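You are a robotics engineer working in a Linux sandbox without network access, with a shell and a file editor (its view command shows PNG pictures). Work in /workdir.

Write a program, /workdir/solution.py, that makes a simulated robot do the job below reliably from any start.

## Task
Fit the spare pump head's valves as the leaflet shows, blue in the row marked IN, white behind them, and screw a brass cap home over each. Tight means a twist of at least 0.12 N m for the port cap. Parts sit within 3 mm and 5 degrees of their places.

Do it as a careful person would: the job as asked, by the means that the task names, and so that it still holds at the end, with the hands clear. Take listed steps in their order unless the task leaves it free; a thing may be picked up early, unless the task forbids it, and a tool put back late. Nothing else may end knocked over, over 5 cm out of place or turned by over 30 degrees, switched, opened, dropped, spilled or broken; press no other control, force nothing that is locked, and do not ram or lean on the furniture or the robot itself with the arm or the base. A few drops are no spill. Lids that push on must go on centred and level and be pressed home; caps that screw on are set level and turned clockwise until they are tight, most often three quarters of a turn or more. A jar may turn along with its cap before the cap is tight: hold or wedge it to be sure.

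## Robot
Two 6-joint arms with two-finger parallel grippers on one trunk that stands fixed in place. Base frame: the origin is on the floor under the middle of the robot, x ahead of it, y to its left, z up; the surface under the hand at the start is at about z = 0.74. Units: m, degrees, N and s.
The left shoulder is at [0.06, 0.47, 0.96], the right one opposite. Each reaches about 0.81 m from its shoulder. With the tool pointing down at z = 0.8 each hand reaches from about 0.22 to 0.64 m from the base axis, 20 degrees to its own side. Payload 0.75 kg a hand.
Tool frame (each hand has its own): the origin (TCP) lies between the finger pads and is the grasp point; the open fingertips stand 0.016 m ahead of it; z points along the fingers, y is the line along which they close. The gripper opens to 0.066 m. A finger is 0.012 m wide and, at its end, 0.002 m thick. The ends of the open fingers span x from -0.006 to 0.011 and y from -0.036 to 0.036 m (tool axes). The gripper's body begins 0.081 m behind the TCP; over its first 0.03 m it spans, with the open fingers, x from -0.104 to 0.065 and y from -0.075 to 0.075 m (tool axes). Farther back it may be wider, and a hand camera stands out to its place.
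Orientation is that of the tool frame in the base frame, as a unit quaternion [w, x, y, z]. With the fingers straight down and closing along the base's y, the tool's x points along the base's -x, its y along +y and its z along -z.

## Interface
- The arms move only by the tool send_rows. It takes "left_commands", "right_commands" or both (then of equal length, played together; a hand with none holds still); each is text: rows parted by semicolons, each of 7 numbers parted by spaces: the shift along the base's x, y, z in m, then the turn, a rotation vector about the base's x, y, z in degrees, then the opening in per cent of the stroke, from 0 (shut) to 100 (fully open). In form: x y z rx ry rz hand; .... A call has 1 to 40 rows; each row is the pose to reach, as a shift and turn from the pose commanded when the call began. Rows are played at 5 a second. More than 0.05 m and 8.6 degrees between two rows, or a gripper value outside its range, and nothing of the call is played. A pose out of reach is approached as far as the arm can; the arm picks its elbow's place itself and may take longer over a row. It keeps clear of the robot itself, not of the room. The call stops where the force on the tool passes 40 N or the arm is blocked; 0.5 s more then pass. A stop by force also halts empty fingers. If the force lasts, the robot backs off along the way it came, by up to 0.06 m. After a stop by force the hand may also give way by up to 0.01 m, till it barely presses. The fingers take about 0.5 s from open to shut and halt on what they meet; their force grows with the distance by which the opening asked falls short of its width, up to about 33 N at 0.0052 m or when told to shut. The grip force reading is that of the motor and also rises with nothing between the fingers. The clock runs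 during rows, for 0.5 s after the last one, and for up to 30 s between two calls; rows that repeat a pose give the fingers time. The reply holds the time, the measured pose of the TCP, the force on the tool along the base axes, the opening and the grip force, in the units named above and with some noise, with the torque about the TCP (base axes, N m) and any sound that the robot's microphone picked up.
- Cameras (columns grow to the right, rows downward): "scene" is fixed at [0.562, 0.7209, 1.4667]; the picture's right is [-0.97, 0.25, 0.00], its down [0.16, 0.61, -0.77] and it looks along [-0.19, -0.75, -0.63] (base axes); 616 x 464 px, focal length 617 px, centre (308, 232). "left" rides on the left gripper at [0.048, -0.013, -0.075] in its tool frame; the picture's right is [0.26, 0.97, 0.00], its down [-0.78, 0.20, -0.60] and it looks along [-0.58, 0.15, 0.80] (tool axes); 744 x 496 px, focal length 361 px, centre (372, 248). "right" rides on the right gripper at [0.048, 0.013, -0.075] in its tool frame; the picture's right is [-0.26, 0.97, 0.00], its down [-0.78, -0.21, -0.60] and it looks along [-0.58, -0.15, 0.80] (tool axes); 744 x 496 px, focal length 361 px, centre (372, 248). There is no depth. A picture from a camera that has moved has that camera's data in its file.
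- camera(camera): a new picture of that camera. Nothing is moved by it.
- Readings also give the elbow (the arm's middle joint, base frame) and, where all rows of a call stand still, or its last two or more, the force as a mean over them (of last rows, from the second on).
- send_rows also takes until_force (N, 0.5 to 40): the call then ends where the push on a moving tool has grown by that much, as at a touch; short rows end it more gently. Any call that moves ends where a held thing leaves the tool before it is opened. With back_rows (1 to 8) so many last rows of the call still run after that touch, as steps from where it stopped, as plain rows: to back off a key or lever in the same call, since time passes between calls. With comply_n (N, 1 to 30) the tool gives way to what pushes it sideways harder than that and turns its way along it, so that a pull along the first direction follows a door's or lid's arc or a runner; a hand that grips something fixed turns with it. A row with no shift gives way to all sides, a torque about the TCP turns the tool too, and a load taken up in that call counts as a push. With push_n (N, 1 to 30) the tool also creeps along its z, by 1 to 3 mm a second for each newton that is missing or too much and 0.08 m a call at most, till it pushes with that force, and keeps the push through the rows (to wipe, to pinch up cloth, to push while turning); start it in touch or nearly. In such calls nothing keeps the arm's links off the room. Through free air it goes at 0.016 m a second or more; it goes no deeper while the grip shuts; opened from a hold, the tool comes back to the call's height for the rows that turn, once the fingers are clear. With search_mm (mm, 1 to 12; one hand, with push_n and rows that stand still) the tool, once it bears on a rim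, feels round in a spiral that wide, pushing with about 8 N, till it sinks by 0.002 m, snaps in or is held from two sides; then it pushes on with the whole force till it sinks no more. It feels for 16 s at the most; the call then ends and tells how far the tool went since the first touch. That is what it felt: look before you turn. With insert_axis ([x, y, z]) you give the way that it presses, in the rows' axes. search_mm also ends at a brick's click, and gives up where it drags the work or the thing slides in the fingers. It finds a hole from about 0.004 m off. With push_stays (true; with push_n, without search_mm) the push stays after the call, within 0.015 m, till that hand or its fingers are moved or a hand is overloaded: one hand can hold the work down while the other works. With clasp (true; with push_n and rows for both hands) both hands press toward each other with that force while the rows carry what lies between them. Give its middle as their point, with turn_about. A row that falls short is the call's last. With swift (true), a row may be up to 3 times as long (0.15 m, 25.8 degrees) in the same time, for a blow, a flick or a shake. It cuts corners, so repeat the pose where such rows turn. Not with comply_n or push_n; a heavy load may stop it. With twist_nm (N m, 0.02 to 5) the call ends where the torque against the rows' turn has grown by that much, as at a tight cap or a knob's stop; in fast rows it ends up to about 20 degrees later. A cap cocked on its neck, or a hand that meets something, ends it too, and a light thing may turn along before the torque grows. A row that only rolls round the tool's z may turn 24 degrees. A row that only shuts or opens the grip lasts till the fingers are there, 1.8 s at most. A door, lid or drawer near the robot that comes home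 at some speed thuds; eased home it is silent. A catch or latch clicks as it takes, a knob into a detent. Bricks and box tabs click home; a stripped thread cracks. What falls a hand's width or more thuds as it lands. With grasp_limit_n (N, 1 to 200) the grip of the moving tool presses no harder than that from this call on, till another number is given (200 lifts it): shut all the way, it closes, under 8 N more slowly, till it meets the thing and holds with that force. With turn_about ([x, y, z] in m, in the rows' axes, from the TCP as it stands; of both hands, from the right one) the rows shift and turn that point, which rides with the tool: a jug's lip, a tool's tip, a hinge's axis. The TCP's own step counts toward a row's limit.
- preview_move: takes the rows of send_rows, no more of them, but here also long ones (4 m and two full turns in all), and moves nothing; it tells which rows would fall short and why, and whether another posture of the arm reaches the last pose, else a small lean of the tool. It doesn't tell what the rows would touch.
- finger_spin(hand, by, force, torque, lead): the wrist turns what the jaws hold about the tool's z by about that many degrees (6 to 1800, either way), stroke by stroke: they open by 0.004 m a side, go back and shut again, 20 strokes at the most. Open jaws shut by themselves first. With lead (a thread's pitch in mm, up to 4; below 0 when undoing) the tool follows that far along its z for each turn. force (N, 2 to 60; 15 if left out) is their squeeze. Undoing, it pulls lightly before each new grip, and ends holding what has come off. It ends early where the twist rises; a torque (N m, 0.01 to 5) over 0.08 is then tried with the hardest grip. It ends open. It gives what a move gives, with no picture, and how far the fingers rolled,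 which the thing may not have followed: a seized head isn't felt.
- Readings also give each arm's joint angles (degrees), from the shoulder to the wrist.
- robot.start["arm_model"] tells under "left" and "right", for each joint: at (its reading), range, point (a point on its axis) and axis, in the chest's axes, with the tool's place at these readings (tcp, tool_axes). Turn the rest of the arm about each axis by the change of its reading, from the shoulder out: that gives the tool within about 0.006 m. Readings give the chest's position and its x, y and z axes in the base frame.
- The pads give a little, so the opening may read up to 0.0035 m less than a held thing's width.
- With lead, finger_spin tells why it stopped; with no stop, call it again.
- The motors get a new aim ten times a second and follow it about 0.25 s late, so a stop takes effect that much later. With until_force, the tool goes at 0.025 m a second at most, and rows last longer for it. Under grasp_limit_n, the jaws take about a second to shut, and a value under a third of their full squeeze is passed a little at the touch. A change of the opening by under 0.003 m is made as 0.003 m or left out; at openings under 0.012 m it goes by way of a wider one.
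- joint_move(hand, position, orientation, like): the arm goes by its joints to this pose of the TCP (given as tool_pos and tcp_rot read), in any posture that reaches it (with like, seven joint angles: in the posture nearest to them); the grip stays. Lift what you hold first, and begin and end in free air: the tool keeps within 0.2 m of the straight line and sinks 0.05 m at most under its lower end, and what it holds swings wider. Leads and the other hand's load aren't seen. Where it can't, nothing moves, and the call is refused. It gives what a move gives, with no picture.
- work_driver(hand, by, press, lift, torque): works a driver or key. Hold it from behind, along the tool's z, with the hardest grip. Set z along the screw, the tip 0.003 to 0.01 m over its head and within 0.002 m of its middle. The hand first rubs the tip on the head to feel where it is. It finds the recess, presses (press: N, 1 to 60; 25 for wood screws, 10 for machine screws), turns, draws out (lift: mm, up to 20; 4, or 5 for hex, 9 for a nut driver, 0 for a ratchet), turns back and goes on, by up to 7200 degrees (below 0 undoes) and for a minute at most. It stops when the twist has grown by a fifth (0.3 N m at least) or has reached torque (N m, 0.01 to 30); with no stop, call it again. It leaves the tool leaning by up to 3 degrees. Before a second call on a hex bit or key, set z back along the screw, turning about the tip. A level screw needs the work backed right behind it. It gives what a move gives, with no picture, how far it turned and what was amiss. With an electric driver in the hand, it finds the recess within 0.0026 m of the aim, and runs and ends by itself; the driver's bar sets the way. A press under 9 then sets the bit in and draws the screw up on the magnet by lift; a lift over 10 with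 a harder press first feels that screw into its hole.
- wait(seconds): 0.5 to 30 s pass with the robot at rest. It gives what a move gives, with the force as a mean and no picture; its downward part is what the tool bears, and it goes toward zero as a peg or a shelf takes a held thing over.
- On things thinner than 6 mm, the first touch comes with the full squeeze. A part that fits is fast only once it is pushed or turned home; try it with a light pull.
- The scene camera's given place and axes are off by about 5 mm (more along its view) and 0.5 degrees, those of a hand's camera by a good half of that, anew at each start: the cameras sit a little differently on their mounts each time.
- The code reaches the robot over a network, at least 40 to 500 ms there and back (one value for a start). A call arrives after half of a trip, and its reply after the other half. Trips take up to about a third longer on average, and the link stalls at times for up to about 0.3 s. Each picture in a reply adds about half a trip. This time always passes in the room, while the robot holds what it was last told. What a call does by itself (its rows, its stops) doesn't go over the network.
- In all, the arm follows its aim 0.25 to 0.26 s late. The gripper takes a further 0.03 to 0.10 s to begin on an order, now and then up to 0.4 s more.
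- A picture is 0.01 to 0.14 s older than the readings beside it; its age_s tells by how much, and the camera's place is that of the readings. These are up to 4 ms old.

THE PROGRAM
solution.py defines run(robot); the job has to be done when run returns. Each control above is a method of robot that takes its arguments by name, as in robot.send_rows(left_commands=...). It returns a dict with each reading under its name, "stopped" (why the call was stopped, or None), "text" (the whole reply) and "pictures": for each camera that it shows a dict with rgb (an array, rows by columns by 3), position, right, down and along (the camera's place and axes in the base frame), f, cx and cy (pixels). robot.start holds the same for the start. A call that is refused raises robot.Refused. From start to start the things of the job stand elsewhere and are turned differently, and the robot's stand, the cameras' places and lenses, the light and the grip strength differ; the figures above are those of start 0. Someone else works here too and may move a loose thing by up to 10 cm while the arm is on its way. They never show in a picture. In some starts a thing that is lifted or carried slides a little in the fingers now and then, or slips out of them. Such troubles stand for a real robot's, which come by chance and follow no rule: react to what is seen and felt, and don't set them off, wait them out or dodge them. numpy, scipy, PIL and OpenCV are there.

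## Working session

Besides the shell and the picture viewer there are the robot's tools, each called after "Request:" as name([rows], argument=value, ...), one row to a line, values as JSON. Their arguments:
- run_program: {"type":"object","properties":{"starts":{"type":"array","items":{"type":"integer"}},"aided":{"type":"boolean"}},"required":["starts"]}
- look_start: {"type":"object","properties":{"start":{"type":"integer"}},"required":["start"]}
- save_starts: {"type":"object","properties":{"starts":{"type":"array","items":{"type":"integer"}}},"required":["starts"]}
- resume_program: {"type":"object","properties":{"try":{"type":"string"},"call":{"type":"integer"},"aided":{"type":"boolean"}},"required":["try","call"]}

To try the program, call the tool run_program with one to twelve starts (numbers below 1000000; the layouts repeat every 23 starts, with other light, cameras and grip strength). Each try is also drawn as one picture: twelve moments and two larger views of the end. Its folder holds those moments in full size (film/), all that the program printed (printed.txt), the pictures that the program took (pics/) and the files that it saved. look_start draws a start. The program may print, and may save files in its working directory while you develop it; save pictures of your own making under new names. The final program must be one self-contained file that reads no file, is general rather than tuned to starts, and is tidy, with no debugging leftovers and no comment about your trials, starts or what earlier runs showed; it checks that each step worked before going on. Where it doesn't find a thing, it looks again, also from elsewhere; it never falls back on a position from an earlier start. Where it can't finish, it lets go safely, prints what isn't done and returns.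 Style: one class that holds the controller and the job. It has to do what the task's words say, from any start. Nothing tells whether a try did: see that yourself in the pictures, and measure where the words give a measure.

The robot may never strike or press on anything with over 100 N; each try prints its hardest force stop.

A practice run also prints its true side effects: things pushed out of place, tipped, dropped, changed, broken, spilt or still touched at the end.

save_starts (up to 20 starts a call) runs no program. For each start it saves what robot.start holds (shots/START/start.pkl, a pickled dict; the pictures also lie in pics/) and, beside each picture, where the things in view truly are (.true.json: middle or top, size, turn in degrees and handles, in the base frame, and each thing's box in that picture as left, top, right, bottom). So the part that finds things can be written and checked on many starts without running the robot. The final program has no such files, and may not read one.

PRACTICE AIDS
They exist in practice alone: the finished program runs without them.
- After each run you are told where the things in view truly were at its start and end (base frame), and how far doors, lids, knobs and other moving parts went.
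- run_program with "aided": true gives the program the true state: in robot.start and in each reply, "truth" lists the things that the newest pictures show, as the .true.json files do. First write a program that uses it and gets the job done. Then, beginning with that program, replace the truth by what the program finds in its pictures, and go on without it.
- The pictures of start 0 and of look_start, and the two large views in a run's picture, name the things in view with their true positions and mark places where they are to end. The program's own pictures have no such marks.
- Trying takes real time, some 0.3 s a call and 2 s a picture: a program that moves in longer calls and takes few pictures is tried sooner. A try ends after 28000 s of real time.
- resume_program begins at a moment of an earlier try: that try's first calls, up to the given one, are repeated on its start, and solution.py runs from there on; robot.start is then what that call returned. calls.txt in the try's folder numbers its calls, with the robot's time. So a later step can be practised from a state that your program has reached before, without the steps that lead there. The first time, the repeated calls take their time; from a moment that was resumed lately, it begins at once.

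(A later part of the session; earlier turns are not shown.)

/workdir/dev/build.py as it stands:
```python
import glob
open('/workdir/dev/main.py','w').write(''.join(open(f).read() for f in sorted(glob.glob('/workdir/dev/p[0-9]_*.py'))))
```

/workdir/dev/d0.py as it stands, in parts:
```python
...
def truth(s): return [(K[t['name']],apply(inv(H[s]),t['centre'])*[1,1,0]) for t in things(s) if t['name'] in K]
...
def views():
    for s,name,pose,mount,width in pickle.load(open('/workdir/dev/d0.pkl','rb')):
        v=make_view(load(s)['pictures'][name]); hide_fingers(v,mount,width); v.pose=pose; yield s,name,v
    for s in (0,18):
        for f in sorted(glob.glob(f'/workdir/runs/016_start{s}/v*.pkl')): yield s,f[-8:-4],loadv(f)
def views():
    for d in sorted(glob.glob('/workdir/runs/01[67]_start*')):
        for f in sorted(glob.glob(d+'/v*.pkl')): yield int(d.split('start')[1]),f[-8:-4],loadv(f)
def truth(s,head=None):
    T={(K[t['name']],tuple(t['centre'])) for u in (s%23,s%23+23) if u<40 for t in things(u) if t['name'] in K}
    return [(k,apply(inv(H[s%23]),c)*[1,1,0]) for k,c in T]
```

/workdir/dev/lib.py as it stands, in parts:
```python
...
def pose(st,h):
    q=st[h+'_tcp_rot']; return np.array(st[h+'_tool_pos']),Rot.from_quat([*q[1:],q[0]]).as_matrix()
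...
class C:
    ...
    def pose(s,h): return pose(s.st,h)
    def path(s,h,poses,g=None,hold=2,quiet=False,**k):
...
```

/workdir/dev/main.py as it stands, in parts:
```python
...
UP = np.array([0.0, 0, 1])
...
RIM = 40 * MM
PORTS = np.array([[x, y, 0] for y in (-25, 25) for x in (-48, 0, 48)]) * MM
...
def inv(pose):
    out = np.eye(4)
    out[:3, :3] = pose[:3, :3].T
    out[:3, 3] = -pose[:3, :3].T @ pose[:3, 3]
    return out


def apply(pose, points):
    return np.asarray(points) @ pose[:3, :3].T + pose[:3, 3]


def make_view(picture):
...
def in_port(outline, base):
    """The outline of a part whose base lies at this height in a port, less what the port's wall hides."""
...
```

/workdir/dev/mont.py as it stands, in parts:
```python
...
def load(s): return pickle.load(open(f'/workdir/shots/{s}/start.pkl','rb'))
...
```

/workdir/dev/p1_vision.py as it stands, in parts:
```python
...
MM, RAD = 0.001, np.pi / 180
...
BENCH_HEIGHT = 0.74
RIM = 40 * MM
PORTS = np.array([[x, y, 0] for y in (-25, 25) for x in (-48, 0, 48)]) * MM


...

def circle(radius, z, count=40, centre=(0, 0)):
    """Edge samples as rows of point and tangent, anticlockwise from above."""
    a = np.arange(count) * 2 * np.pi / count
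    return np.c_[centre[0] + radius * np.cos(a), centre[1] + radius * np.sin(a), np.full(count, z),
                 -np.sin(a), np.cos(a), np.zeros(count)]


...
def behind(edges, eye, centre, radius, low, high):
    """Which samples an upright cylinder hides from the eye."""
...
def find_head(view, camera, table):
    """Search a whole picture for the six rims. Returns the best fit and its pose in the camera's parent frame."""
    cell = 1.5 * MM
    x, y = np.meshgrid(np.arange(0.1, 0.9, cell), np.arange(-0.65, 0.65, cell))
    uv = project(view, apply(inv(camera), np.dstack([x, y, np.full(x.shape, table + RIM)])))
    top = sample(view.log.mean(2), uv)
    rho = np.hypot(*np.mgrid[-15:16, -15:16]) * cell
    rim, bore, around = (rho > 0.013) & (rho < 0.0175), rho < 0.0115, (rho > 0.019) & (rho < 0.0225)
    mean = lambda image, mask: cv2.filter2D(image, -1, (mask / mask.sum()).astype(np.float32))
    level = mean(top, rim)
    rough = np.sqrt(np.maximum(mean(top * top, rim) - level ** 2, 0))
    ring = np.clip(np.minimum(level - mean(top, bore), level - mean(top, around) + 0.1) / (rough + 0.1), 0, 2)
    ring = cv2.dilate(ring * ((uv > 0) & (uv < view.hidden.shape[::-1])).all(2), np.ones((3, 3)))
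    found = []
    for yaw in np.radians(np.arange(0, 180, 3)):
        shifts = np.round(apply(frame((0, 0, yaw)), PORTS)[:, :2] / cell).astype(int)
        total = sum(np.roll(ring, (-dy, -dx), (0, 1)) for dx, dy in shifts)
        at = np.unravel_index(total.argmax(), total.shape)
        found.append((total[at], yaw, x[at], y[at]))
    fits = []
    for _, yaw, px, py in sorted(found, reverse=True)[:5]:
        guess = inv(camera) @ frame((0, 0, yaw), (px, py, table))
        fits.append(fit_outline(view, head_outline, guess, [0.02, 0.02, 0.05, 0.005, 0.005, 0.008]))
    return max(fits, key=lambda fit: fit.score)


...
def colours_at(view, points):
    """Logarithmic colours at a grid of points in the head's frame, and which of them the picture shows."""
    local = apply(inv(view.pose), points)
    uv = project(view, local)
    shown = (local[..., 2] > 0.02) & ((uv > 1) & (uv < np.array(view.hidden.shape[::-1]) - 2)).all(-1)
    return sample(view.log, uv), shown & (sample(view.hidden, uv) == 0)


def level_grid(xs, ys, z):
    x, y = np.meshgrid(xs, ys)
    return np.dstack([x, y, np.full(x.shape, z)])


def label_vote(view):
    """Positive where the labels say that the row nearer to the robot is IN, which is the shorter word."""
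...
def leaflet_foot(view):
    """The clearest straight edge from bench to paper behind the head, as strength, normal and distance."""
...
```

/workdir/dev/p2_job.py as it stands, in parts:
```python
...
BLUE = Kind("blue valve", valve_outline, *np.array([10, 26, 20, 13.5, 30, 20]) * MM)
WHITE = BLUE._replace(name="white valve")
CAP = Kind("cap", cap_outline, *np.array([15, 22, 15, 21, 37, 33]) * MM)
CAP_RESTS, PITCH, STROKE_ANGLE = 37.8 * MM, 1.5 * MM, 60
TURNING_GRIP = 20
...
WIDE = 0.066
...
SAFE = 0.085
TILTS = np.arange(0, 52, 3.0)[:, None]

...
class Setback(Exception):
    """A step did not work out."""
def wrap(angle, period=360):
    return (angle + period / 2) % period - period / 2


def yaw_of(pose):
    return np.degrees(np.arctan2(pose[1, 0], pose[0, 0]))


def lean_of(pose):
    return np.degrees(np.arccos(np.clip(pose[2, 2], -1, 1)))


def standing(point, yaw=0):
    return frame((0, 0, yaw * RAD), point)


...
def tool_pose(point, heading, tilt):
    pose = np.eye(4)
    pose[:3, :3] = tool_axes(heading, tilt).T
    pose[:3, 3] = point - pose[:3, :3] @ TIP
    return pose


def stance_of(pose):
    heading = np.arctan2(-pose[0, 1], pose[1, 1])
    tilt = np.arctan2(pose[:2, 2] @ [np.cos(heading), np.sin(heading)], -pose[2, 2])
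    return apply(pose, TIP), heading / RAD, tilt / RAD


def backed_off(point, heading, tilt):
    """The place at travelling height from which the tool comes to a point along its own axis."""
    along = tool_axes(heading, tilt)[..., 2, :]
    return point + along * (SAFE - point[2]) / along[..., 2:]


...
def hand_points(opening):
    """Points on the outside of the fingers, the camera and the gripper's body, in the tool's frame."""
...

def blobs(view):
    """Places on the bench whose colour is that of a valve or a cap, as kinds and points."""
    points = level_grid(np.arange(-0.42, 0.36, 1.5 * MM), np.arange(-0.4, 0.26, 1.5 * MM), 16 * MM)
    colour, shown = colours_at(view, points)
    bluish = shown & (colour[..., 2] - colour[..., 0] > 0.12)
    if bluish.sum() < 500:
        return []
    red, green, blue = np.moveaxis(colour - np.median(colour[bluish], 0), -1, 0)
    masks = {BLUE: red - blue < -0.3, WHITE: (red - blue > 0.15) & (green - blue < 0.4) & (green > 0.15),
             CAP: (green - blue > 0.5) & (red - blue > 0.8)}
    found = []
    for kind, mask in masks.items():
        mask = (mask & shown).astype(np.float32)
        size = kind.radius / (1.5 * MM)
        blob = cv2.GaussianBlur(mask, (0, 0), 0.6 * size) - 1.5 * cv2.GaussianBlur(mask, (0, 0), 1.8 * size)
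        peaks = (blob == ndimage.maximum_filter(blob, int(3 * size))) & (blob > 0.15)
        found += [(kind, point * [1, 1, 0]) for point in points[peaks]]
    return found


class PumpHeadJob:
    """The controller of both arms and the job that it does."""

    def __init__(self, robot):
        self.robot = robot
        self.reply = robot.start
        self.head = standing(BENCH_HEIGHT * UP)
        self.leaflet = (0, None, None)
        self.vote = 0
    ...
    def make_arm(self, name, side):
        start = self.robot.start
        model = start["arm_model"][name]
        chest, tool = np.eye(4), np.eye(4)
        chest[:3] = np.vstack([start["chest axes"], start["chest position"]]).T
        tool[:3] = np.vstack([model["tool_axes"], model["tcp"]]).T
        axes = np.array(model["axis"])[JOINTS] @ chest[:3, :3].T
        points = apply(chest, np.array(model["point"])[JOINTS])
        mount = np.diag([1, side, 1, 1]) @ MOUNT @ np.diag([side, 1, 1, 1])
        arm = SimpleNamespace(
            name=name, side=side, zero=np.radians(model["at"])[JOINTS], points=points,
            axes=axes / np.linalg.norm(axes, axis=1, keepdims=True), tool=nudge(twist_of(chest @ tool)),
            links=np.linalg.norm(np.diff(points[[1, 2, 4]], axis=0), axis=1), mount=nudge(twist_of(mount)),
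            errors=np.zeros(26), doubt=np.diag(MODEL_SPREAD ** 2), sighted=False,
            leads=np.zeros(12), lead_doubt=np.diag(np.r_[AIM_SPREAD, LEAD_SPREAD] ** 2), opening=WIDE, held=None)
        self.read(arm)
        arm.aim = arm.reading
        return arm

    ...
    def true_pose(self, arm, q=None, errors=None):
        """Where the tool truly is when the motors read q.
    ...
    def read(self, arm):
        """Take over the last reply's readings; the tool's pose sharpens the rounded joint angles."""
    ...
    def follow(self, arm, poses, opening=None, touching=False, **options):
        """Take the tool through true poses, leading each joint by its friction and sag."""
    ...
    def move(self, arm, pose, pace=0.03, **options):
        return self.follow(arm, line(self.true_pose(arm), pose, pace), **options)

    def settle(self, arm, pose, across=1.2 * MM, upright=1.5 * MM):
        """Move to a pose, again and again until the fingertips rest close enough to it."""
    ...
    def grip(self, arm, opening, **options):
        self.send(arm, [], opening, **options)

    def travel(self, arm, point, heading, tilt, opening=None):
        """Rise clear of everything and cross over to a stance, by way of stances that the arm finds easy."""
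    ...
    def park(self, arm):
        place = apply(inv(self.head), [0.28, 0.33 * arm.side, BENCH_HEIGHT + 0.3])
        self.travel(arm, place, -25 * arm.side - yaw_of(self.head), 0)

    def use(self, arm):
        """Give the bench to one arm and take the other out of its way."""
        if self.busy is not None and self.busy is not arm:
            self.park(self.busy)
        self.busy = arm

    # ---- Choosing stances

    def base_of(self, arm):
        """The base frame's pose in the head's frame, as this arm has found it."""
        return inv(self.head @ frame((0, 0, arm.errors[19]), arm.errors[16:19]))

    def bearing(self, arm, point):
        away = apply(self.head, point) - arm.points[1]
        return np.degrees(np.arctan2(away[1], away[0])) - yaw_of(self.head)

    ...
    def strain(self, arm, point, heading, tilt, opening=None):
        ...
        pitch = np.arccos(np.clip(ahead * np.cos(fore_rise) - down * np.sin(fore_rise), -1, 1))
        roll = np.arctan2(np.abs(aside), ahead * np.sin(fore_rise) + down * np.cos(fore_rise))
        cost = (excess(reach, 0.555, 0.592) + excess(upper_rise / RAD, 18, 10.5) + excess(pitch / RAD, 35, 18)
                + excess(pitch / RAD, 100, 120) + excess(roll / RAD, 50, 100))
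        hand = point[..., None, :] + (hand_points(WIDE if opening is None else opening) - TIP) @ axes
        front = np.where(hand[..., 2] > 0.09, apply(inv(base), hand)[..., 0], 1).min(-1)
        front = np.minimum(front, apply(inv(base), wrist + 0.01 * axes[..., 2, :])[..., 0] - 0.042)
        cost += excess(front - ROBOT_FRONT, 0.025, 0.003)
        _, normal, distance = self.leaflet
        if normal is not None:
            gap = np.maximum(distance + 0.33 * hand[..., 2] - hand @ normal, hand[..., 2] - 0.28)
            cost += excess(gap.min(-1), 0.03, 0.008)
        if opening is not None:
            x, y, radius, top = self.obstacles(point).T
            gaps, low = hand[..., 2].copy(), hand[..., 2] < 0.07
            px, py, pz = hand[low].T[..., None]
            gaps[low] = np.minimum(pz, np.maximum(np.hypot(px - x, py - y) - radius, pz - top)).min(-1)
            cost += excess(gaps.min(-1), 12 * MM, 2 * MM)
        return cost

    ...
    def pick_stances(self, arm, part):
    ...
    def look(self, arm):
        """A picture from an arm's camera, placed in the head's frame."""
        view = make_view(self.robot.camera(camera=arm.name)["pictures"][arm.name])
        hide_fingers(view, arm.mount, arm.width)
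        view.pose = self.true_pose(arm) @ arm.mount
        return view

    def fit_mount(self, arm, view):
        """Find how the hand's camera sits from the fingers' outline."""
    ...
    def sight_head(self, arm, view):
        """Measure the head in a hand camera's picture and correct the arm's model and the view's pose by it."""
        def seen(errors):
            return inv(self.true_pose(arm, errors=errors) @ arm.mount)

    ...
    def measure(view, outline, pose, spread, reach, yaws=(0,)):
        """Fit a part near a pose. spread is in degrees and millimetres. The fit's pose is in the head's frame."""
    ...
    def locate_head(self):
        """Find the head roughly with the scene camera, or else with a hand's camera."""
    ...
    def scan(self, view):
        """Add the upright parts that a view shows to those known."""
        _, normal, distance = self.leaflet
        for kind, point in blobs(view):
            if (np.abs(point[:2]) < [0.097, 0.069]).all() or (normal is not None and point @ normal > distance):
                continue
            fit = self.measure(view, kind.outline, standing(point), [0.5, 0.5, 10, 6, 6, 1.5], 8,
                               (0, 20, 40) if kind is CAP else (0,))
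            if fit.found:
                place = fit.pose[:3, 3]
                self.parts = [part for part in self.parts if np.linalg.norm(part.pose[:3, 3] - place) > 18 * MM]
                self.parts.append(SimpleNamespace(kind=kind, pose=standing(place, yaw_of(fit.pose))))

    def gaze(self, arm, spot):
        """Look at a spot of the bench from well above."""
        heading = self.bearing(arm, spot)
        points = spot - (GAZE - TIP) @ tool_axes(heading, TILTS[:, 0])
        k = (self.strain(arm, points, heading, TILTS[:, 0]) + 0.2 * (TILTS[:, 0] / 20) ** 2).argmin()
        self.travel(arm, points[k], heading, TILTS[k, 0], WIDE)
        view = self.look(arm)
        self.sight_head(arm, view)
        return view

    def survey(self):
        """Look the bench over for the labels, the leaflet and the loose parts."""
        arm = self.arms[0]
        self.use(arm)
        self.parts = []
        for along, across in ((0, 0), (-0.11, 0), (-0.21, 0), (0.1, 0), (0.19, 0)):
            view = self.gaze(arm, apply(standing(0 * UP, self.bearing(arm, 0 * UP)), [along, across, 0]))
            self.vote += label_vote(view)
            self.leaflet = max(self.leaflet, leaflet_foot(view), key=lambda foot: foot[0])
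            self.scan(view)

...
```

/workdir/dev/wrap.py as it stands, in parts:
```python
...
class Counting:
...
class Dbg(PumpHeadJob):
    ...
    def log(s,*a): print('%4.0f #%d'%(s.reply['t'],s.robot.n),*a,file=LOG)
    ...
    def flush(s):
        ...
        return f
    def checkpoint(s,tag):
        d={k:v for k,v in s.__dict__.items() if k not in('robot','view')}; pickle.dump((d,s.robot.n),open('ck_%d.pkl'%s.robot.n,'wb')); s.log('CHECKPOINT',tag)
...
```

View /workdir/view/a.png

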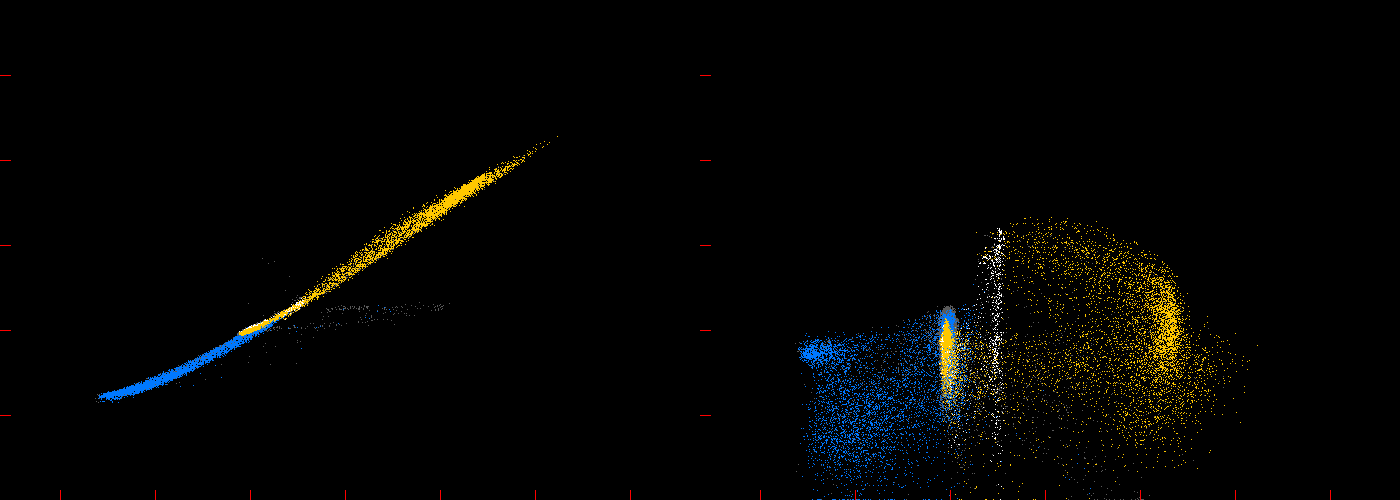

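```bash
cd /workdir; python3 - <<'E'
s=open('dev/p2_job.py').read()
a=s.index('def blobs(view):'); b=s.index('class PumpHeadJob')
s=s[:a]+'''def on_plate(points, margin=0.0):
    return (np.abs(points[..., :2]) < PLATE + margin).all(-1)


def bench_colour(view):
    """The usual logarithmic colour of the bench around the head, or None where too little of it shows."""
    points = level_grid(np.arange(-0.25, 0.22, 3 * MM), np.arange(-0.24, 0.1, 3 * MM), 0)
    colour, shown = colours_at(view, points)
    shown &= ~on_plate(points, 0.02)
    return np.median(colour[shown], 0) if shown.sum() > 200 else None


def colour_masks(view, points, bench):
    """Which points of a grid look like each kind of part, which like the bench (None), and which are shown."""
    colour, shown = colours_at(view, points)
    red, green, blue = np.moveaxis(colour - bench, -1, 0)
    warmth = red - blue
    masks = {None: np.abs(warmth) < 0.11, BLUE: warmth < -0.2, CAP: (warmth > 0.45) & (green - blue > warmth / 2),
             WHITE: (warmth > 0.12) & (warmth < 0.45) & (green > -0.3)}
    return {kind: mask & shown for kind, mask in masks.items()}, shown


def blobs(view, bench):
    """Kinds and places of the small patches on the bench whose colour is that of a valve or a cap."""
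    cell = 1.5 * MM
    points = level_grid(np.arange(-0.42, 0.36, cell), np.arange(-0.4, 0.26, cell), 14 * MM)
    masks, shown = colour_masks(view, points, bench)
    rho = np.hypot(*np.mgrid[-22:23, -22:23]) * cell
    found = []
    for kind in (BLUE, WHITE, CAP):
        disc, ring = rho < 0.9 * kind.radius, np.abs(rho - kind.radius - 11 * MM) < 3 * MM
        inside = masked_mean(masks[kind], disc)
        around = masked_mean(masks[None], ring) / (masked_mean(shown, ring) + 0.01)
        score = cv2.GaussianBlur(inside * around, (0, 0), 2)
        peaks = (score == ndimage.maximum_filter(score, 19)) & (inside > 0.35) & (around > 0.45)
        found += [(kind, point * [1, 1, 0]) for point in points[peaks]]
    return found


def looks_like(view, bench, kind, place):
    """Whether a part that stands here would have its own colour and the bench around it."""
    steps = np.arange(-0.06, 0.06, 1.5 * MM)
    points = level_grid(place[0] + steps, place[1] + steps, 0)
    masks, shown = colour_masks(view, points, bench)
    core, body, halo = (behind(points.reshape(-1, 3), view.pose[:3, 3], place, kind.radius + grow, 0,
                               kind.height + grow).reshape(shown.shape) & shown for grow in (-3 * MM, 2 * MM, 7 * MM))
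    return masks[kind][core].sum() > 0.4 * core.sum() and masks[None][halo & ~body].sum() > 0.5 * (halo & ~body).sum()


'''+s[b:]
s=s.replace('''        _, normal, distance = self.leaflet
        for kind, point in blobs(view):
            if (np.abs(point[:2]) < [0.097, 0.069]).all() or (normal is not None and point @ normal > distance):
                continue''','''        _, normal, distance = self.leaflet
        bench = bench_colour(view)
        for kind, point in [] if bench is None else blobs(view, bench):
            if on_plate(point) or (normal is not None and point @ normal > distance):
                continue''')
s=s.replace('''            if fit.found:
                place = fit.pose[:3, 3]
''','''            place = fit.pose[:3, 3]
            if fit.found and looks_like(view, bench, kind, place):
''')
open('dev/p2_job.py','w').write(s)
s=open('dev/p1_vision.py').read()
s=s.replace("RIM = 40 * MM\n","RIM = 40 * MM\nPLATE = np.array([97, 69]) * MM\n")
s=s.replace('''    mean = lambda image, mask: cv2.filter2D(image, -1, (mask / mask.sum()).astype(np.float32))
    level = mean(top, rim)
    rough = np.sqrt(np.maximum(mean(top * top, rim) - level ** 2, 0))
    ring = np.clip(np.minimum(level - mean(top, bore), level - mean(top, around) + 0.1) / (rough + 0.1), 0, 2)
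''','''    level = masked_mean(top, rim)
    rough = np.sqrt(np.maximum(masked_mean(top * top, rim) - level ** 2, 0))
    ring = np.clip((level - np.maximum(masked_mean(top, bore), masked_mean(top, around) - 0.1)) / (rough + 0.1), 0, 2)
''')
s=s.replace('''def circle(radius''','''def masked_mean(image, mask):
    return cv2.filter2D(image.astype(np.float32), -1, (mask / mask.sum()).astype(np.float32))


def circle(radius''')
open('dev/p1_vision.py','w').write(s)
E
python3 dev/build.py
cat > dev/d3.py <<'E'
from d0 import *
import time
from collections import defaultdict
V=defaultdict(list)
for s,name,v in views(): V[s].append(v)
for s,vs in V.items():
    j=PumpHeadJob(SimpleNamespace(start=load(s))); T=truth(s); seen=np.zeros(len(T),int); extra=[]; t0=time.time(); nb=0; feet=[]; votes=[]
    for v in vs:
        f=leaflet_foot(v); feet.append('%.2f/%d/%d'%(f[0],np.degrees(np.arcsin(-f[1][0])),f[2]*1000) if f[0] else '-'); j.leaflet=max(j.leaflet,f,key=lambda f:f[0]); votes.append('%.1f'%label_vote(v))
        j.parts=[]; j.scan(v); b=bench_colour(v); nb+=0 if b is None else len(blobs(v,b))
        for p in j.parts:
            d=[np.linalg.norm(p.pose[:2,3]-x[:2])+(k!=p.kind.name[0]) for k,x in T]
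            if min(d)<.025: seen[np.argmin(d)]+=1
            else: extra.append((p.kind.name[0],*(p.pose[:2,3]*1000).astype(int).tolist()))
    print(s,''.join(sorted('%s%d '%(k,n) for (k,x),n in zip(T,seen))),'missed',[(k,*(x[:2]*1000).astype(int).tolist()) for (k,x),n in zip(T,seen) if n==0],'extra',extra,'blobs',nb,'%.1fs'%(time.time()-t0)); print('    ',*feet,*votes)
E
cd dev; python3 d3.py
```

```text
0 b2 b4 b4 c1 c1 c2 c2 c2 c2 w1 w1 w2  missed [] extra [('w', -40, -196)] blobs 61 7.9s
     0.24/4/116 0.33/4/118 0.36/4/118 0.37/4/116 0.32/4/116 0.5 0.5 0.4 0.0 0.0
18 b3 b5 b5 c1 c1 c2 c3 c3 c5 w1 w2 w2  missed [] extra [('w', 5, -110)] blobs 106 19.2s
     0.18/1/138 0.24/2/136 0.40/2/136 0.15/3/142 0.07/5/148 0.5 0.5 0.5 0.0 0.0
19 b3 b3 b6 c2 c2 c3 c3 c4 w1 w2 w6  missed [] extra [('c', 73, -213), ('w', -232, -31)] blobs 96 13.6s
     0.27/1/164 0.32/1/166 0.35/1/168 0.24/0/164 0.35/1/164 0.26/1/162 0.4 0.4 0.4 0.0 0.0 0.5
23 b4 b5 b6 c2 c2 c3 c3 c4 c4 w1 w1 w2  missed [] extra [] blobs 93 12.9s
     0.27/3/116 0.35/3/118 0.37/3/120 0.37/3/116 0.37/4/116 0.36/4/114 0.5 0.4 0.4 0.0 0.0 0.8
25 b0 b4 b5 b5 c1 c1 c1 c2 c3 c3 c3 w0 w1 w1 w3  missed [('b', -173, 41), ('w', 168, -1)] extra [] blobs 86 16.8s
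     0.28/7/138 0.37/8/142 0.40/8/142 0.28/8/138 0.40/8/138 0.34/8/136 0.5 0.4 0.4 0.0 0.0 0.9
27 b0 b2 b3 b4 c1 c2 c2 c2 c3 c4 w1 w1 w2  missed [('b', -146, -90)] extra [('w', -31, -201)] blobs 83 14.4s
     0.29/-2/112 0.33/-2/112 0.35/-1/114 0.29/-1/110 0.35/-1/112 0.31/-1/108 0.5 0.4 0.5 0.0 0.0 1.0
28 b3 b5 b5 c2 c2 c2 c2 c3 c3 w2 w2 w3  missed [] extra [] blobs 89 16.5s
     0.29/4/136 0.36/5/136 0.40/5/138 0.31/5/134 0.40/5/134 0.36/5/132 0.5 0.4 0.5 0.0 0.0 0.9
30 b3 b4 b5 c1 c2 c2 c2 c3 c3 w1 w4 w6  missed [] extra [] blobs 92 16.5s
     0.29/-3/172 0.34/-4/172 0.35/-4/174 0.25/-4/170 0.35/-4/172 0.26/-3/168 0.4 0.4 0.5 0.0 0.0 0.9
32 b2 b3 b5 c2 c2 c2 c3 c3 c3 w0 w1 w1 w2  missed [('w', 160, 55)] extra [] blobs 97 15.7s
     0.31/-6/134 0.34/-5/136 0.36/-5/138 0.28/-5/134 0.36/-5/132 0.26/-5/132 0.4 0.4 0.4 0.0 0.0 0.5
34 b0 b4 b5 b6 c0 c0 c2 c2 c2 c2 c3 c3 w1 w1 w2  missed [('b', -169, 27), ('c', 34, -157), ('c', -23, -135)] extra [] blobs 88 15.9s
     0.32/7/162 0.40/8/164 0.39/7/166 0.25/7/164 0.31/8/164 0.28/8/162 0.5 0.4 0.4 0.0 0.0 1.0
36 b4 b5 b6 c1 c1 c2 c2 c3 c3 w1 w2 w3  missed [] extra [] blobs 84 14.2s
     0.30/4/158 0.37/4/156 0.39/4/160 0.25/4/156 0.40/4/158 0.31/4/152 0.4 0.4 0.5 0.0 0.0 0.9
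39 b4 b4 b6 c1 c2 c2 c2 c3 c4 w1 w2 w2  missed [] extra [('c', -23, -152)] blobs 98 17.3s
     0.34/10/164 0.39/10/164 0.40/10/166 0.24/10/166 0.40/10/164 0.29/10/162 0.4 0.4 0.5 0.0 0.0 1.0
```

```bash
cd /workdir; python3 - <<'E'
s=open('dev/p2_job.py').read()
s=s.replace('''    core, body, halo = (behind(points.reshape(-1, 3), view.pose[:3, 3], place, kind.radius + grow, 0,
                               kind.height + grow).reshape(shown.shape) & shown for grow in (-3 * MM, 2 * MM, 7 * MM))
    return masks[kind][core].sum() > 0.4 * core.sum() and masks[None][halo & ~body].sum() > 0.5 * (halo & ~body).sum()
''','''    core, body, halo = (behind(points.reshape(-1, 3), view.pose[:3, 3], place, kind.radius + grow, 0,
                               kind.height + grow).reshape(shown.shape) for grow in (-3 * MM, 2 * MM, 7 * MM))
    brassy = kind is WHITE and masks[CAP][body].mean() > 0.1
    return masks[kind][core].mean() > 0.35 and masks[None][halo & ~body].mean() > 0.45 and not brassy
''')
s=s.replace('''            if on_plate(point) or (normal is not None and point @ normal > distance):
                continue''','''            known = any(part.kind is kind and np.linalg.norm(part.pose[:3, 3] - point) < 12 * MM for part in self.parts)
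            if known or on_plate(point) or (normal is not None and point @ normal > distance):
                continue''')
s=s.replace('''        self.busy = arm

''','''        self.busy = arm
        if not arm.sighted:
            self.gaze(arm, -0.03, 0)
        if not arm.sighted:
            raise Setback(f"the {arm.name} hand's camera does not find the pump head")

''')
s=s.replace('''    def gaze(self, arm, spot):
        """Look at a spot of the bench from well above."""
        heading = self.bearing(arm, spot)
''','''    def gaze(self, arm, along, across):
        """Look from well above at a spot that lies so far beyond and beside the head, as seen from the shoulder."""
        spot = apply(standing(0 * UP, self.bearing(arm, 0 * UP)), [along, across, 0])
        heading = self.bearing(arm, spot)
''')
s=s[:s.index('    def survey(self):')]
s=s.replace("opening=WIDE, held=None)","opening=WIDE, held=None,\n            load=None)")
s=s.replace("TILTS = np","SURVEY = [(-0.03, 0), (-0.12, 0), (0.06, 0), (-0.21, 0), (0.13, 0), (-0.07, -0.12), (0.03, -0.12), (0.03, 0.12),\n          (-0.07, 0.12), (-0.17, 0.12), (-0.17, -0.12), (-0.29, 0)]\nTILTS = np")
s+='''    def missing(self):
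        """The kinds of which fewer loose parts are known than are still needed."""
        caps = sum(kind is CAP for kind in self.filled.values())
        needed = {kind: sum(port not in self.filled for port in self.row(kind)) for kind in (BLUE, WHITE)}
        return [kind for kind, count in {**needed, CAP: 6 - caps}.items()
                if sum(part.kind is kind for part in self.parts) < count]

    def row(self, kind):
        """The ports for a kind of part, in the order of work."""
        if kind is CAP:
            return [3, 4, 5, 0, 1, 2]
        return [0, 1, 2] if (kind is BLUE) == (self.vote > 0) else [3, 4, 5]

    def survey(self):
        """Look the bench over, from one place after another, for the labels, the leaflet and the loose parts."""
        arm = self.arms[0]
        self.use(arm)
        self.parts = []
        for count, spot in enumerate(SURVEY):
            view = self.gaze(arm, *spot)
            if not self.filled:
                self.vote += label_vote(view)
            if count < 3:
                self.leaflet = max(self.leaflet, leaflet_foot(view), key=lambda foot: foot[0])
            self.scan(view)
            if count >= 2 and abs(self.vote) > 0.5 and not self.missing():
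                return
        if abs(self.vote) < 0.2:
            raise Setback("the labels IN and OUT cannot be read")

    def prepare(self):
        for arm in self.arms:
            self.fit_mount(arm, make_view(self.robot.start["pictures"][arm.name]))
            self.park(arm)
        self.locate_head()
        self.arms.sort(key=lambda arm: np.linalg.norm(arm.points[1] - self.head[:3, 3]))
        self.survey()

    # ---- Handling parts

    def refind(self, arm, part, doubt, reach, yaws=(0,)):
        """Look for a loose part where it should stand and note its place anew."""
        view = self.look(arm)
        self.sight_head(arm, view)
        yaws = yaws if part.kind is CAP else (0,)
        fit = self.measure(view, part.kind.outline, part.pose, [0.5, 0.5, 8, doubt, doubt, 1.5], reach, yaws)
        if not fit.found:
            raise Setback(f"a {part.kind.name} is no longer where it was")
        part.pose = standing(fit.pose[:3, 3], yaw_of(fit.pose))
        return view

    def fetch(self, plan):
        """Take a part from the bench and measure how it sits in the jaws."""
        arm, part, kind, tilt = plan.arm, plan.part, plan.part.kind, plan.tilt

        def grasp():
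            return part.pose[:3, 3] + kind.hold * UP

        self.use(arm)
        self.travel(arm, backed_off(grasp(), plan.pick, tilt), plan.pick, tilt, kind.opening)
        self.scan(self.refind(arm, part, 6, 30, (0, 20, 40)))
        heading = self.pick_stances(arm, part)[1][plan.level]
        if abs(heading - plan.pick) > 12:
            self.travel(arm, backed_off(grasp(), heading, tilt), heading, tilt)
        self.move(arm, tool_pose(grasp() + 3 * MM * UP, heading, tilt), 0.02)
        self.refind(arm, part, 3, 16)
        self.settle(arm, tool_pose(grasp(), heading, tilt), upright=1 * MM)
        self.grip(arm, 0, grasp_limit_n=200)
        if abs(arm.width - kind.width) > 2.5 * MM:
            raise Setback(f"the jaws did not close squarely on the {kind.name}")
        part.pose = standing(part.pose[:3, 3], heading)
        self.refind(arm, part, 3, 12)
        self.parts = [other for other in self.parts if other is not part]
        arm.load, arm.held = part, inv(self.true_pose(arm)) @ part.pose

    @staticmethod
    def carrying(arm, base, heading):
        """The tool's pose that has the held part upright with its base at a point."""
        tool = inv(arm.held)
        return standing(base, heading - stance_of(tool)[1]) @ tool

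    def check_hold(self, arm):
        """Sight the head and measure the held part again, which may have slid."""
        kind, view = arm.load.kind, self.look(arm)
        self.sight_head(arm, view)
        guess = self.true_pose(arm) @ arm.held
        firm = self.measure(view, kind.outline, guess, [0.3, 0.5, 0.3, 0.5, 0.5, 0.5], 3)
        slid = self.measure(view, kind.outline, guess, [2, 8, 2, 4, 1, 4], 24)
        fit = slid if slid.score > firm.score + 4 else firm
        if not fit.found or abs(arm.width - kind.width) > 2.5 * MM:
            raise Setback(f"the {kind.name} is no longer held as it was")
        arm.held = inv(self.true_pose(arm)) @ fit.pose

    def fit_valve(self, plan):
        """Lower the held valve into its pocket, let go just above the floor, and see that it sits."""
        arm, kind, port, heading = plan.arm, plan.part.kind, PORTS[plan.port], plan.place
        spot = apply(standing(port, self.bearing(arm, port)), [-0.6 * MM, 0, 0])
        self.travel(arm, *stance_of(self.carrying(arm, spot + (RIM + 10 * MM) * UP, heading)))
        self.check_hold(arm)
        self.settle(arm, self.carrying(arm, spot + (RIM + 3 * MM) * UP, heading), upright=3 * MM)
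        for _ in range(8):
            corner = apply(inv(arm.held), hand_points(kind.width))[:, 2].min()
            depth = np.clip(RIM + 1.5 * MM - corner, kind.seat + 2 * MM, kind.seat + 6 * MM)
            self.move(arm, self.carrying(arm, spot + depth * UP, heading), 0.005, touching=True)
            if (self.true_pose(arm) @ arm.held)[2, 3] < kind.seat + 7.5 * MM:
                break
            self.move(arm, self.carrying(arm, spot + (kind.seat + 15 * MM) * UP, heading), touching=True)
            self.check_hold(arm)
        else:
            raise Setback(f"the {kind.name} does not go into its pocket")
        self.grip(arm, kind.width + 5 * MM)
        arm.load = None
        self.travel(arm, backed_off(port + (RIM + 5 * MM) * UP, heading, min(plan.tilt, 27)), heading, plan.tilt)
        view = self.look(arm)
        self.sight_head(arm, view)
        fit = self.measure(view, in_port(kind.outline, kind.seat), standing(port + kind.seat * UP),
                           [3, 3, 0.1, 0.7, 0.7, 4], 20)
        if not fit.found or abs(fit.pose[2, 3] - kind.seat) > 2.5 * MM:
            raise Setback(f"the {kind.name} does not sit in its pocket")
        self.filled[plan.port] = kind

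    def sweep(self, arm, plan, height, start, end):
        """Tool poses that turn about a port from one angle of the stroke to another, clockwise as it grows."""
        angles = np.linspace(start, end, int(abs(end - start) / 7.6) + 2)[1:]
        return [self.carrying(arm, PORTS[plan.port] + height * UP, plan.place + STROKE / 2 - angle) for angle in angles]

    def set_cap(self, plan):
        """Set the held cap level on its port and give it the first stroke."""
        arm, port, heading = plan.arm, PORTS[plan.port], plan.place + STROKE / 2
        self.travel(arm, *stance_of(self.carrying(arm, port + (RIM + 15 * MM) * UP, heading)))
        self.check_hold(arm)
        self.settle(arm, self.carrying(arm, port + (RIM + 9 * MM) * UP, heading), 0.9 * MM, 2 * MM)
        self.move(arm, self.carrying(arm, port + (CAP_RESTS - 3 * MM) * UP, heading), 0.003, touching=True)
        if (self.true_pose(arm) @ arm.held)[2, 3] > CAP_RESTS + 1.3 * MM:
            raise Setback("the cap does not go into its port")
        arm.load = None
        self.filled[plan.port] = CAP
        self.follow(arm, self.sweep(arm, plan, CAP_RESTS - 4 * MM, 0, STROKE), touching=True, twist_nm=0.25)

    def measure_cap(self, arm, plan, height):
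        """The height of the cap on a port and the angle of the stroke at which the jaws meet its flats."""
        view = self.look(arm)
        self.sight_head(arm, view)
        pose = standing(PORTS[plan.port] + height * UP, plan.place + STROKE / 2)
        fit = self.measure(view, in_port(cap_outline, height), pose, [1.5, 1.5, 8, 0.5, 0.5, 2], 8, (0, 20, 40))
        if not fit.found or lean_of(fit.pose) > 4:
            raise Setback("the cap does not stand level on its port")
        return fit.pose[2, 3], (yaw_of(pose) - yaw_of(fit.pose) + 10) % 60 - 10

    def screw(self, plan):
        """Turn a cap stroke by stroke until it is down on the rim and so tight that the jaws ride up its flats."""
        arm, height, angle, binds = plan.arm, CAP_RESTS, STROKE, False
        arm.held = inv(tool_pose(CAP.hold * UP, 0, plan.tilt))
        for stroke in range(45):
            self.follow(arm, self.sweep(arm, plan, height, angle, 0), CAP.opening)
            angle = 0
            if binds or stroke % 4 == 0:
                height, phase = self.measure_cap(arm, plan, height)
                if binds and height < CAP.seat + 0.9 * MM:
                    self.tight.add(plan.port)
                    return
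                if abs(phase) > 5:
                    self.follow(arm, self.sweep(arm, plan, height, 0, phase))
                    angle = phase
            press = 3 * MM if height > CAP_RESTS - 0.6 * MM else 1 * MM
            step, binds = 20 if height < CAP.seat + 0.7 * MM else 2 * STROKE, False
            while angle < STROKE and not binds:
                start, angle = angle, min(angle + step, STROKE)
                stop = self.follow(arm, self.sweep(arm, plan, height - press, start, angle), 0, touching=True,
                                   twist_nm=0.25, grasp_limit_n=TURNING_GRIP)
                binds = bool(stop) or arm.width > 22.3 * MM
                height = max(height - PITCH * (angle - start) / 360, CAP.seat)
            angle = wrap(plan.place + STROKE / 2 - stance_of(self.true_pose(arm))[1])
        raise Setback("a cap does not come tight")

    # ---- The job

    def transfer(self, kind, ports):
        plans = self.plan(kind, ports)
        if not plans:
            raise Setback(f"no {kind.name} is to be seen")
        plan = plans[0] if kind is CAP else max(plans, key=lambda plan: plan.cost)
        self.fetch(plan)
        if kind is CAP:
            self.set_cap(plan)
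            self.screw(plan)
        else:
            self.fit_valve(plan)

    def run(self):
        self.prepare()
        for kind in (BLUE, WHITE, CAP):
            while ports := [port for port in self.row(kind) if self.filled.get(port) is not kind]:
                self.transfer(kind, ports)
        self.park(self.busy)


def run(robot):
    PumpHeadJob(robot).run()
'''
s=s.replace("STROKE_ANGLE","STROKE")
open('dev/p2_job.py','w').write(s)
w=open('dev/wrap.py').read()
w=w.replace("    def checkpoint(s,tag):","""    def transfer(s,kind,ports):
        s.checkpoint(kind.name+str(ports)); super().transfer(kind,ports)
    def fetch(s,p):
        s.log('PLAN',p.arm.name,p.part.kind.name,p.part.pose[:2,3]*1000,'port',p.port,'tilt',p.tilt,'pick %.0f place %.0f cost %.2f'%(p.pick,p.place,p.cost)); super().fetch(p)
    def checkpoint(s,tag):""")
open('dev/wrap.py','w').write(w)
E
python3 dev/build.py; (cd dev; python3 d3.py | grep -v '^  ' | cut -c1-170)
cat > solution.py <<'E'
import sys; sys.path.insert(0,'/workdir/dev')
from wrap import *
def run(robot):
    j=Dbg(Counting(robot)); t0=time.time()
    try: j.run()
    except Setback as e: print('SETBACK',e); j.log('SETBACK',e)
    finally: j.flush()
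    print('real %.0f'%(time.time()-t0),'filled',len(j.filled),'tight',len(j.tight))
E
```

```text
0 b2 b4 b4 c1 c1 c2 c2 c2 c2 w0 w1 w2  missed [('w', 147, -44)] extra [] blobs 61 7.8s
18 b3 b5 b5 c1 c1 c1 c2 c3 c5 w1 w2 w2  missed [] extra [] blobs 106 21.0s
19 b2 b3 b6 c1 c2 c2 c3 c4 w1 w2 w6  missed [] extra [('c', 73, -213), ('w', -232, -31)] blobs 96 17.8s
23 b4 b5 b5 c1 c2 c2 c3 c3 c4 w1 w1 w2  missed [] extra [] blobs 93 14.5s
25 b0 b4 b5 b5 c0 c1 c1 c2 c3 c3 c3 w0 w1 w1 w3  missed [('w', 168, -1), ('b', -173, 41), ('c', -149, -119)] extra [] blobs 86 16.6s
27 b0 b2 b3 b4 c1 c2 c2 c3 c3 c3 w0 w1 w2  missed [('b', -146, -90), ('w', 156, 7)] extra [] blobs 83 16.2s
28 b3 b5 b5 c2 c2 c2 c2 c2 c3 w1 w1 w3  missed [] extra [] blobs 89 16.4s
30 b3 b4 b5 c1 c1 c2 c2 c3 c3 w1 w4 w6  missed [] extra [] blobs 92 17.1s
32 b2 b3 b5 c2 c2 c2 c3 c3 c3 w0 w1 w1 w2  missed [('w', 160, 55)] extra [] blobs 97 15.1s
34 b0 b4 b5 b5 c0 c0 c2 c2 c2 c2 c2 c3 w1 w1 w2  missed [('c', -23, -135), ('c', 34, -157), ('b', -169, 27)] extra [] blobs 88 12.4s
36 b4 b5 b5 c1 c1 c2 c2 c2 c3 w1 w1 w3  missed [] extra [] blobs 84 19.9s
39 b4 b4 b6 c1 c2 c2 c2 c3 c4 w1 w1 w2  missed [] extra [('w', -233, -31)] blobs 98 22.3s
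```

Request:
run_program(starts=[0,4,18])

```text
start 0: the program ran to its end; ended at 113 s after 77 calls; force stops 0; side effects: ph out0 is still touched; picture: runs/018_start0/film.png
truly, at the start (base frame, m): inlet valve middle [0.575, 0.164, 0.753], turned -171.0 degrees; inlet valve middle [0.614, 0.112, 0.753], turned -98.0 degrees; inlet valve middle [0.661, 0.084, 0.753], turned 91.0 degrees; outlet valve middle [0.428, -0.146, 0.753], turned -130.0 degrees; outlet valve middle [0.375, -0.048, 0.753], turned -83.0 degrees; outlet valve middle [0.413, -0.076, 0.753], turned -173.0 degrees; port cap middle [0.391, 0.195, 0.751], turned -135.0 degrees; port cap middle [0.479, 0.17, 0.751], turned 38.0 degrees; port cap middle [0.375, 0.127, 0.751], turned -136.0 degrees; port cap middle [0.436, 0.114, 0.751], turned 21.0 degrees; port cap middle [0.376, 0.027, 0.751], turned -169.0 degrees; port cap middle [0.306, 0.043, 0.751], turned -155.0 degrees; nozzle kit box middle [0.612, 0.23, 0.75], turned -42.0 degrees; brown mailer right inner wall middle [0.63, 0.34, 0.741], turned to -0.0 degrees (shut 90.0, open 0.0)
truly, at the end (base frame, m): inlet valve middle [0.486, 0.04, 0.773], turned 174.0 degrees; inlet valve middle [0.452, 0.007, 0.773], turned -104.0 degrees; inlet valve middle [0.519, 0.074, 0.773], turned 48.0 degrees; outlet valve middle [0.484, -0.03, 0.8], turned -80.0 degrees; outlet valve middle [0.375, -0.048, 0.753], turned -83.0 degrees; outlet valve middle [0.413, -0.076, 0.753], turned -173.0 degrees; port cap middle [0.391, 0.195, 0.751], turned -135.0 degrees; port cap middle [0.479, 0.17, 0.751], turned 38.0 degrees; port cap middle [0.375, 0.127, 0.751], turned -136.0 degrees; port cap middle [0.436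, 0.114, 0.751], turned 21.0 degrees; port cap middle [0.376, 0.027, 0.751], turned -169.0 degrees; port cap middle [0.306, 0.043, 0.751], turned -155.0 degrees; leaflet middle [0.692, -0.083, 0.873], turned -131.0 degrees; nozzle kit box middle [0.612, 0.23, 0.75], turned -42.0 degrees; brown mailer right inner wall middle [0.63, 0.34, 0.741], turned to -0.0 degrees (shut 90.0, open 0.0); brown mailer right wall top middle [0.654, 0.364, 0.741], turned to -0.0 degrees (shut 90.0, open 0.0)
truly, parts that move: brown mailer right inner wall turns from 90 (shut) to 0 (open) degrees: -0 at the start, -0 to -0 on the way, -0 at the end; tap lever turns from 0 (shut) to 90 (open) degrees: -0 at the start, -0 to -0 on the way, -0 at the end; brown mailer right back ear turns from 90 (shut) to 0 (open) degrees: 0 at the start, 0 to 0 on the way, 0 at the end; brown mailer right lid wing turns from 90 (shut) to 0 (open) degrees: 0 at the start, 0 to 0 on the way, 0 at the end; brown mailer right wall top turns from 90 (shut) to 0 (open) degrees: -0 at the start, -0 to -0 on the way, -0 at the end
SETBACK the white valve is no longer held as it was
real 185 filled 3 tight 0

start 4: the program ran to its end; ended at 51 s after 31 calls; force stops 0; side effects: none; picture: runs/018_start4/film.png
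truly, at the start (base frame, m): inlet valve middle [0.406, 0.248, 0.753], turned -151.0 degrees; inlet valve middle [0.517, 0.246, 0.753], turned -119.0 degrees; inlet valve middle [0.531, 0.194, 0.753], turned -89.0 degrees; outlet valve middle [0.3, 0.03, 0.753], turned -167.0 degrees; outlet valve middle [0.341, -0.007, 0.753], turned -111.0 degrees; outlet valve middle [0.369, -0.038, 0.753], turned -60.0 degrees; port cap middle [0.47, 0.288, 0.751], turned -140.0 degrees; port cap middle [0.342, 0.227, 0.751], turned -50.0 degrees; port cap middle [0.412, 0.173, 0.751], turned -147.0 degrees; port cap middle [0.328, 0.155, 0.751], turned -164.0 degrees; port cap middle [0.3, 0.101, 0.751], turned -135.0 degrees; port cap middle [0.236, 0.044, 0.751], turned -122.0 degrees; leaflet middle [0.662, -0.043, 0.873], turned -136.0 degrees; brown mailer right front ear middle [0.594, 0.491, 0.741], turned to -0.0 degrees (shut 90.0, open 0.0); brown mailer right inner wall middle [0.595, 0.376, 0.741], turned to -0.0 degrees (shut 90.0, open 0.0); brown mailer right wall top middle [0.619, 0.4, 0.741], turned to -0.0 degrees (shut 90.0, open 0.0)
truly, at the end (base frame, m): inlet valve middle [0.477, 0.201, 0.753], turned -153.0 degrees; inlet valve middle [0.517, 0.246, 0.753], turned -119.0 degrees; inlet valve middle [0.45, 0.076, 0.773], turned -104.0 degrees; outlet valve middle [0.3, 0.03, 0.753], turned -167.0 degrees; outlet valve middle [0.341, -0.007, 0.753], turned -111.0 degrees; outlet valve middle [0.369, -0.038, 0.753], turned -60.0 degrees; port cap middle [0.47, 0.288, 0.751], turned -140.0 degrees; port cap middle [0.342, 0.227, 0.751], turned -50.0 degrees; port cap middle [0.412, 0.173, 0.751], turned -147.0 degrees; port cap middle [0.328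, 0.155, 0.751], turned -164.0 degrees; port cap middle [0.3, 0.101, 0.751], turned -135.0 degrees; port cap middle [0.236, 0.044, 0.751], turned -122.0 degrees; nozzle kit box middle [0.576, 0.265, 0.75], turned -42.0 degrees; tap lever middle [0.43, -0.453, 1.02], turned to -0.0 degrees (shut 0.0, open 90.0); brown mailer right inner wall middle [0.595, 0.376, 0.741], turned to -0.0 degrees (shut 90.0, open 0.0); brown mailer right wall top middle [0.619, 0.4, 0.741], turned to -0.0 degrees (shut 90.0, open 0.0)
truly, parts that move: brown mailer right front ear turns from 90 (shut) to 0 (open) degrees: -0 at the start, -0 to -0 on the way, -0 at the end; brown mailer right inner wall turns from 90 (shut) to 0 (open) degrees: -0 at the start, -0 to -0 on the way, -0 at the end; brown mailer right wall top turns from 90 (shut) to 0 (open) degrees: -0 at the start, -0 to -0 on the way, -0 at the end; tap lever turns from 0 (shut) to 90 (open) degrees: -0 at the start, -0 to -0 on the way, -0 at the end
SETBACK a blue valve is no longer where it was
real 92 filled 1 tight 0

start 18: the program ran to its end; ended at 1051 s after 483 calls; force stops 0; side effects: none; picture: runs/018_start18/film.png
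truly, at the start (base frame, m): inlet valve middle [0.512, -0.115, 0.753], turned -177.0 degrees; inlet valve middle [0.623, -0.206, 0.753], turned -176.0 degrees; inlet valve middle [0.647, -0.25, 0.753], turned 45.0 degrees; outlet valve middle [0.349, -0.132, 0.753], turned 143.0 degrees; outlet valve middle [0.37, -0.341, 0.753], turned 166.0 degrees; outlet valve middle [0.303, -0.301, 0.753], turned -94.0 degrees; port cap middle [0.532, -0.037, 0.751], turned 175.0 degrees; port cap middle [0.636, -0.11, 0.751], turned -24.0 degrees; port cap middle [0.466, -0.07, 0.751], turned 170.0 degrees; port cap middle [0.462, -0.127, 0.751], turned 173.0 degrees; port cap middle [0.401, -0.071, 0.751], turned -164.0 degrees; port cap middle [0.304, -0.101, 0.751], turned -89.0 degrees; leaflet middle [0.491, -0.476, 0.873], turned -178.0 degrees; nozzle kit box middle [0.695, -0.17, 0.75], turned -87.0 degrees
truly, at the end (base frame, m): inlet valve middle [0.52, -0.215, 0.773], turned 53.0 degrees; outlet valve middle [0.424, -0.265, 0.773], turned 113.0 degrees; port cap middle [0.52, -0.265, 0.784], turned 158.0 degrees; port cap middle [0.52, -0.215, 0.784], turned 63.0 degrees; port cap middle [0.424, -0.215, 0.784], turned -170.0 degrees; port cap middle [0.424, -0.265, 0.784], turned 173.0 degrees; port cap middle [0.472, -0.215, 0.784], turned 163.0 degrees; port cap middle [0.472, -0.265, 0.784], turned -123.0 degrees; leaflet middle [0.491, -0.476, 0.873], turned -178.0 degrees
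truly, parts that move: brown mailer right inner wall turns from 90 (shut) to 0 (open) degrees: -0 at the start, -0 to -0 on the way, -0 at the end; brown mailer right wall top turns from 90 (shut) to 0 (open) degrees: -0 at the start, -0 to -0 on the way, -0 at the end; brown mailer right back ear turns from 90 (shut) to 0 (open) degrees: 0 at the start, 0 to 0 on the way, 0 at the end; brown mailer right outer wall turns from 90 (shut) to 0 (open) degrees: -0 at the start, -0 to -0 on the way, -0 at the end; brown mailer right lid wing turns from 90 (shut) to 0 (open) degrees: 0 at the start, 0 to 0 on the way, 0 at the end
real 1682 filled 6 tight 6
```

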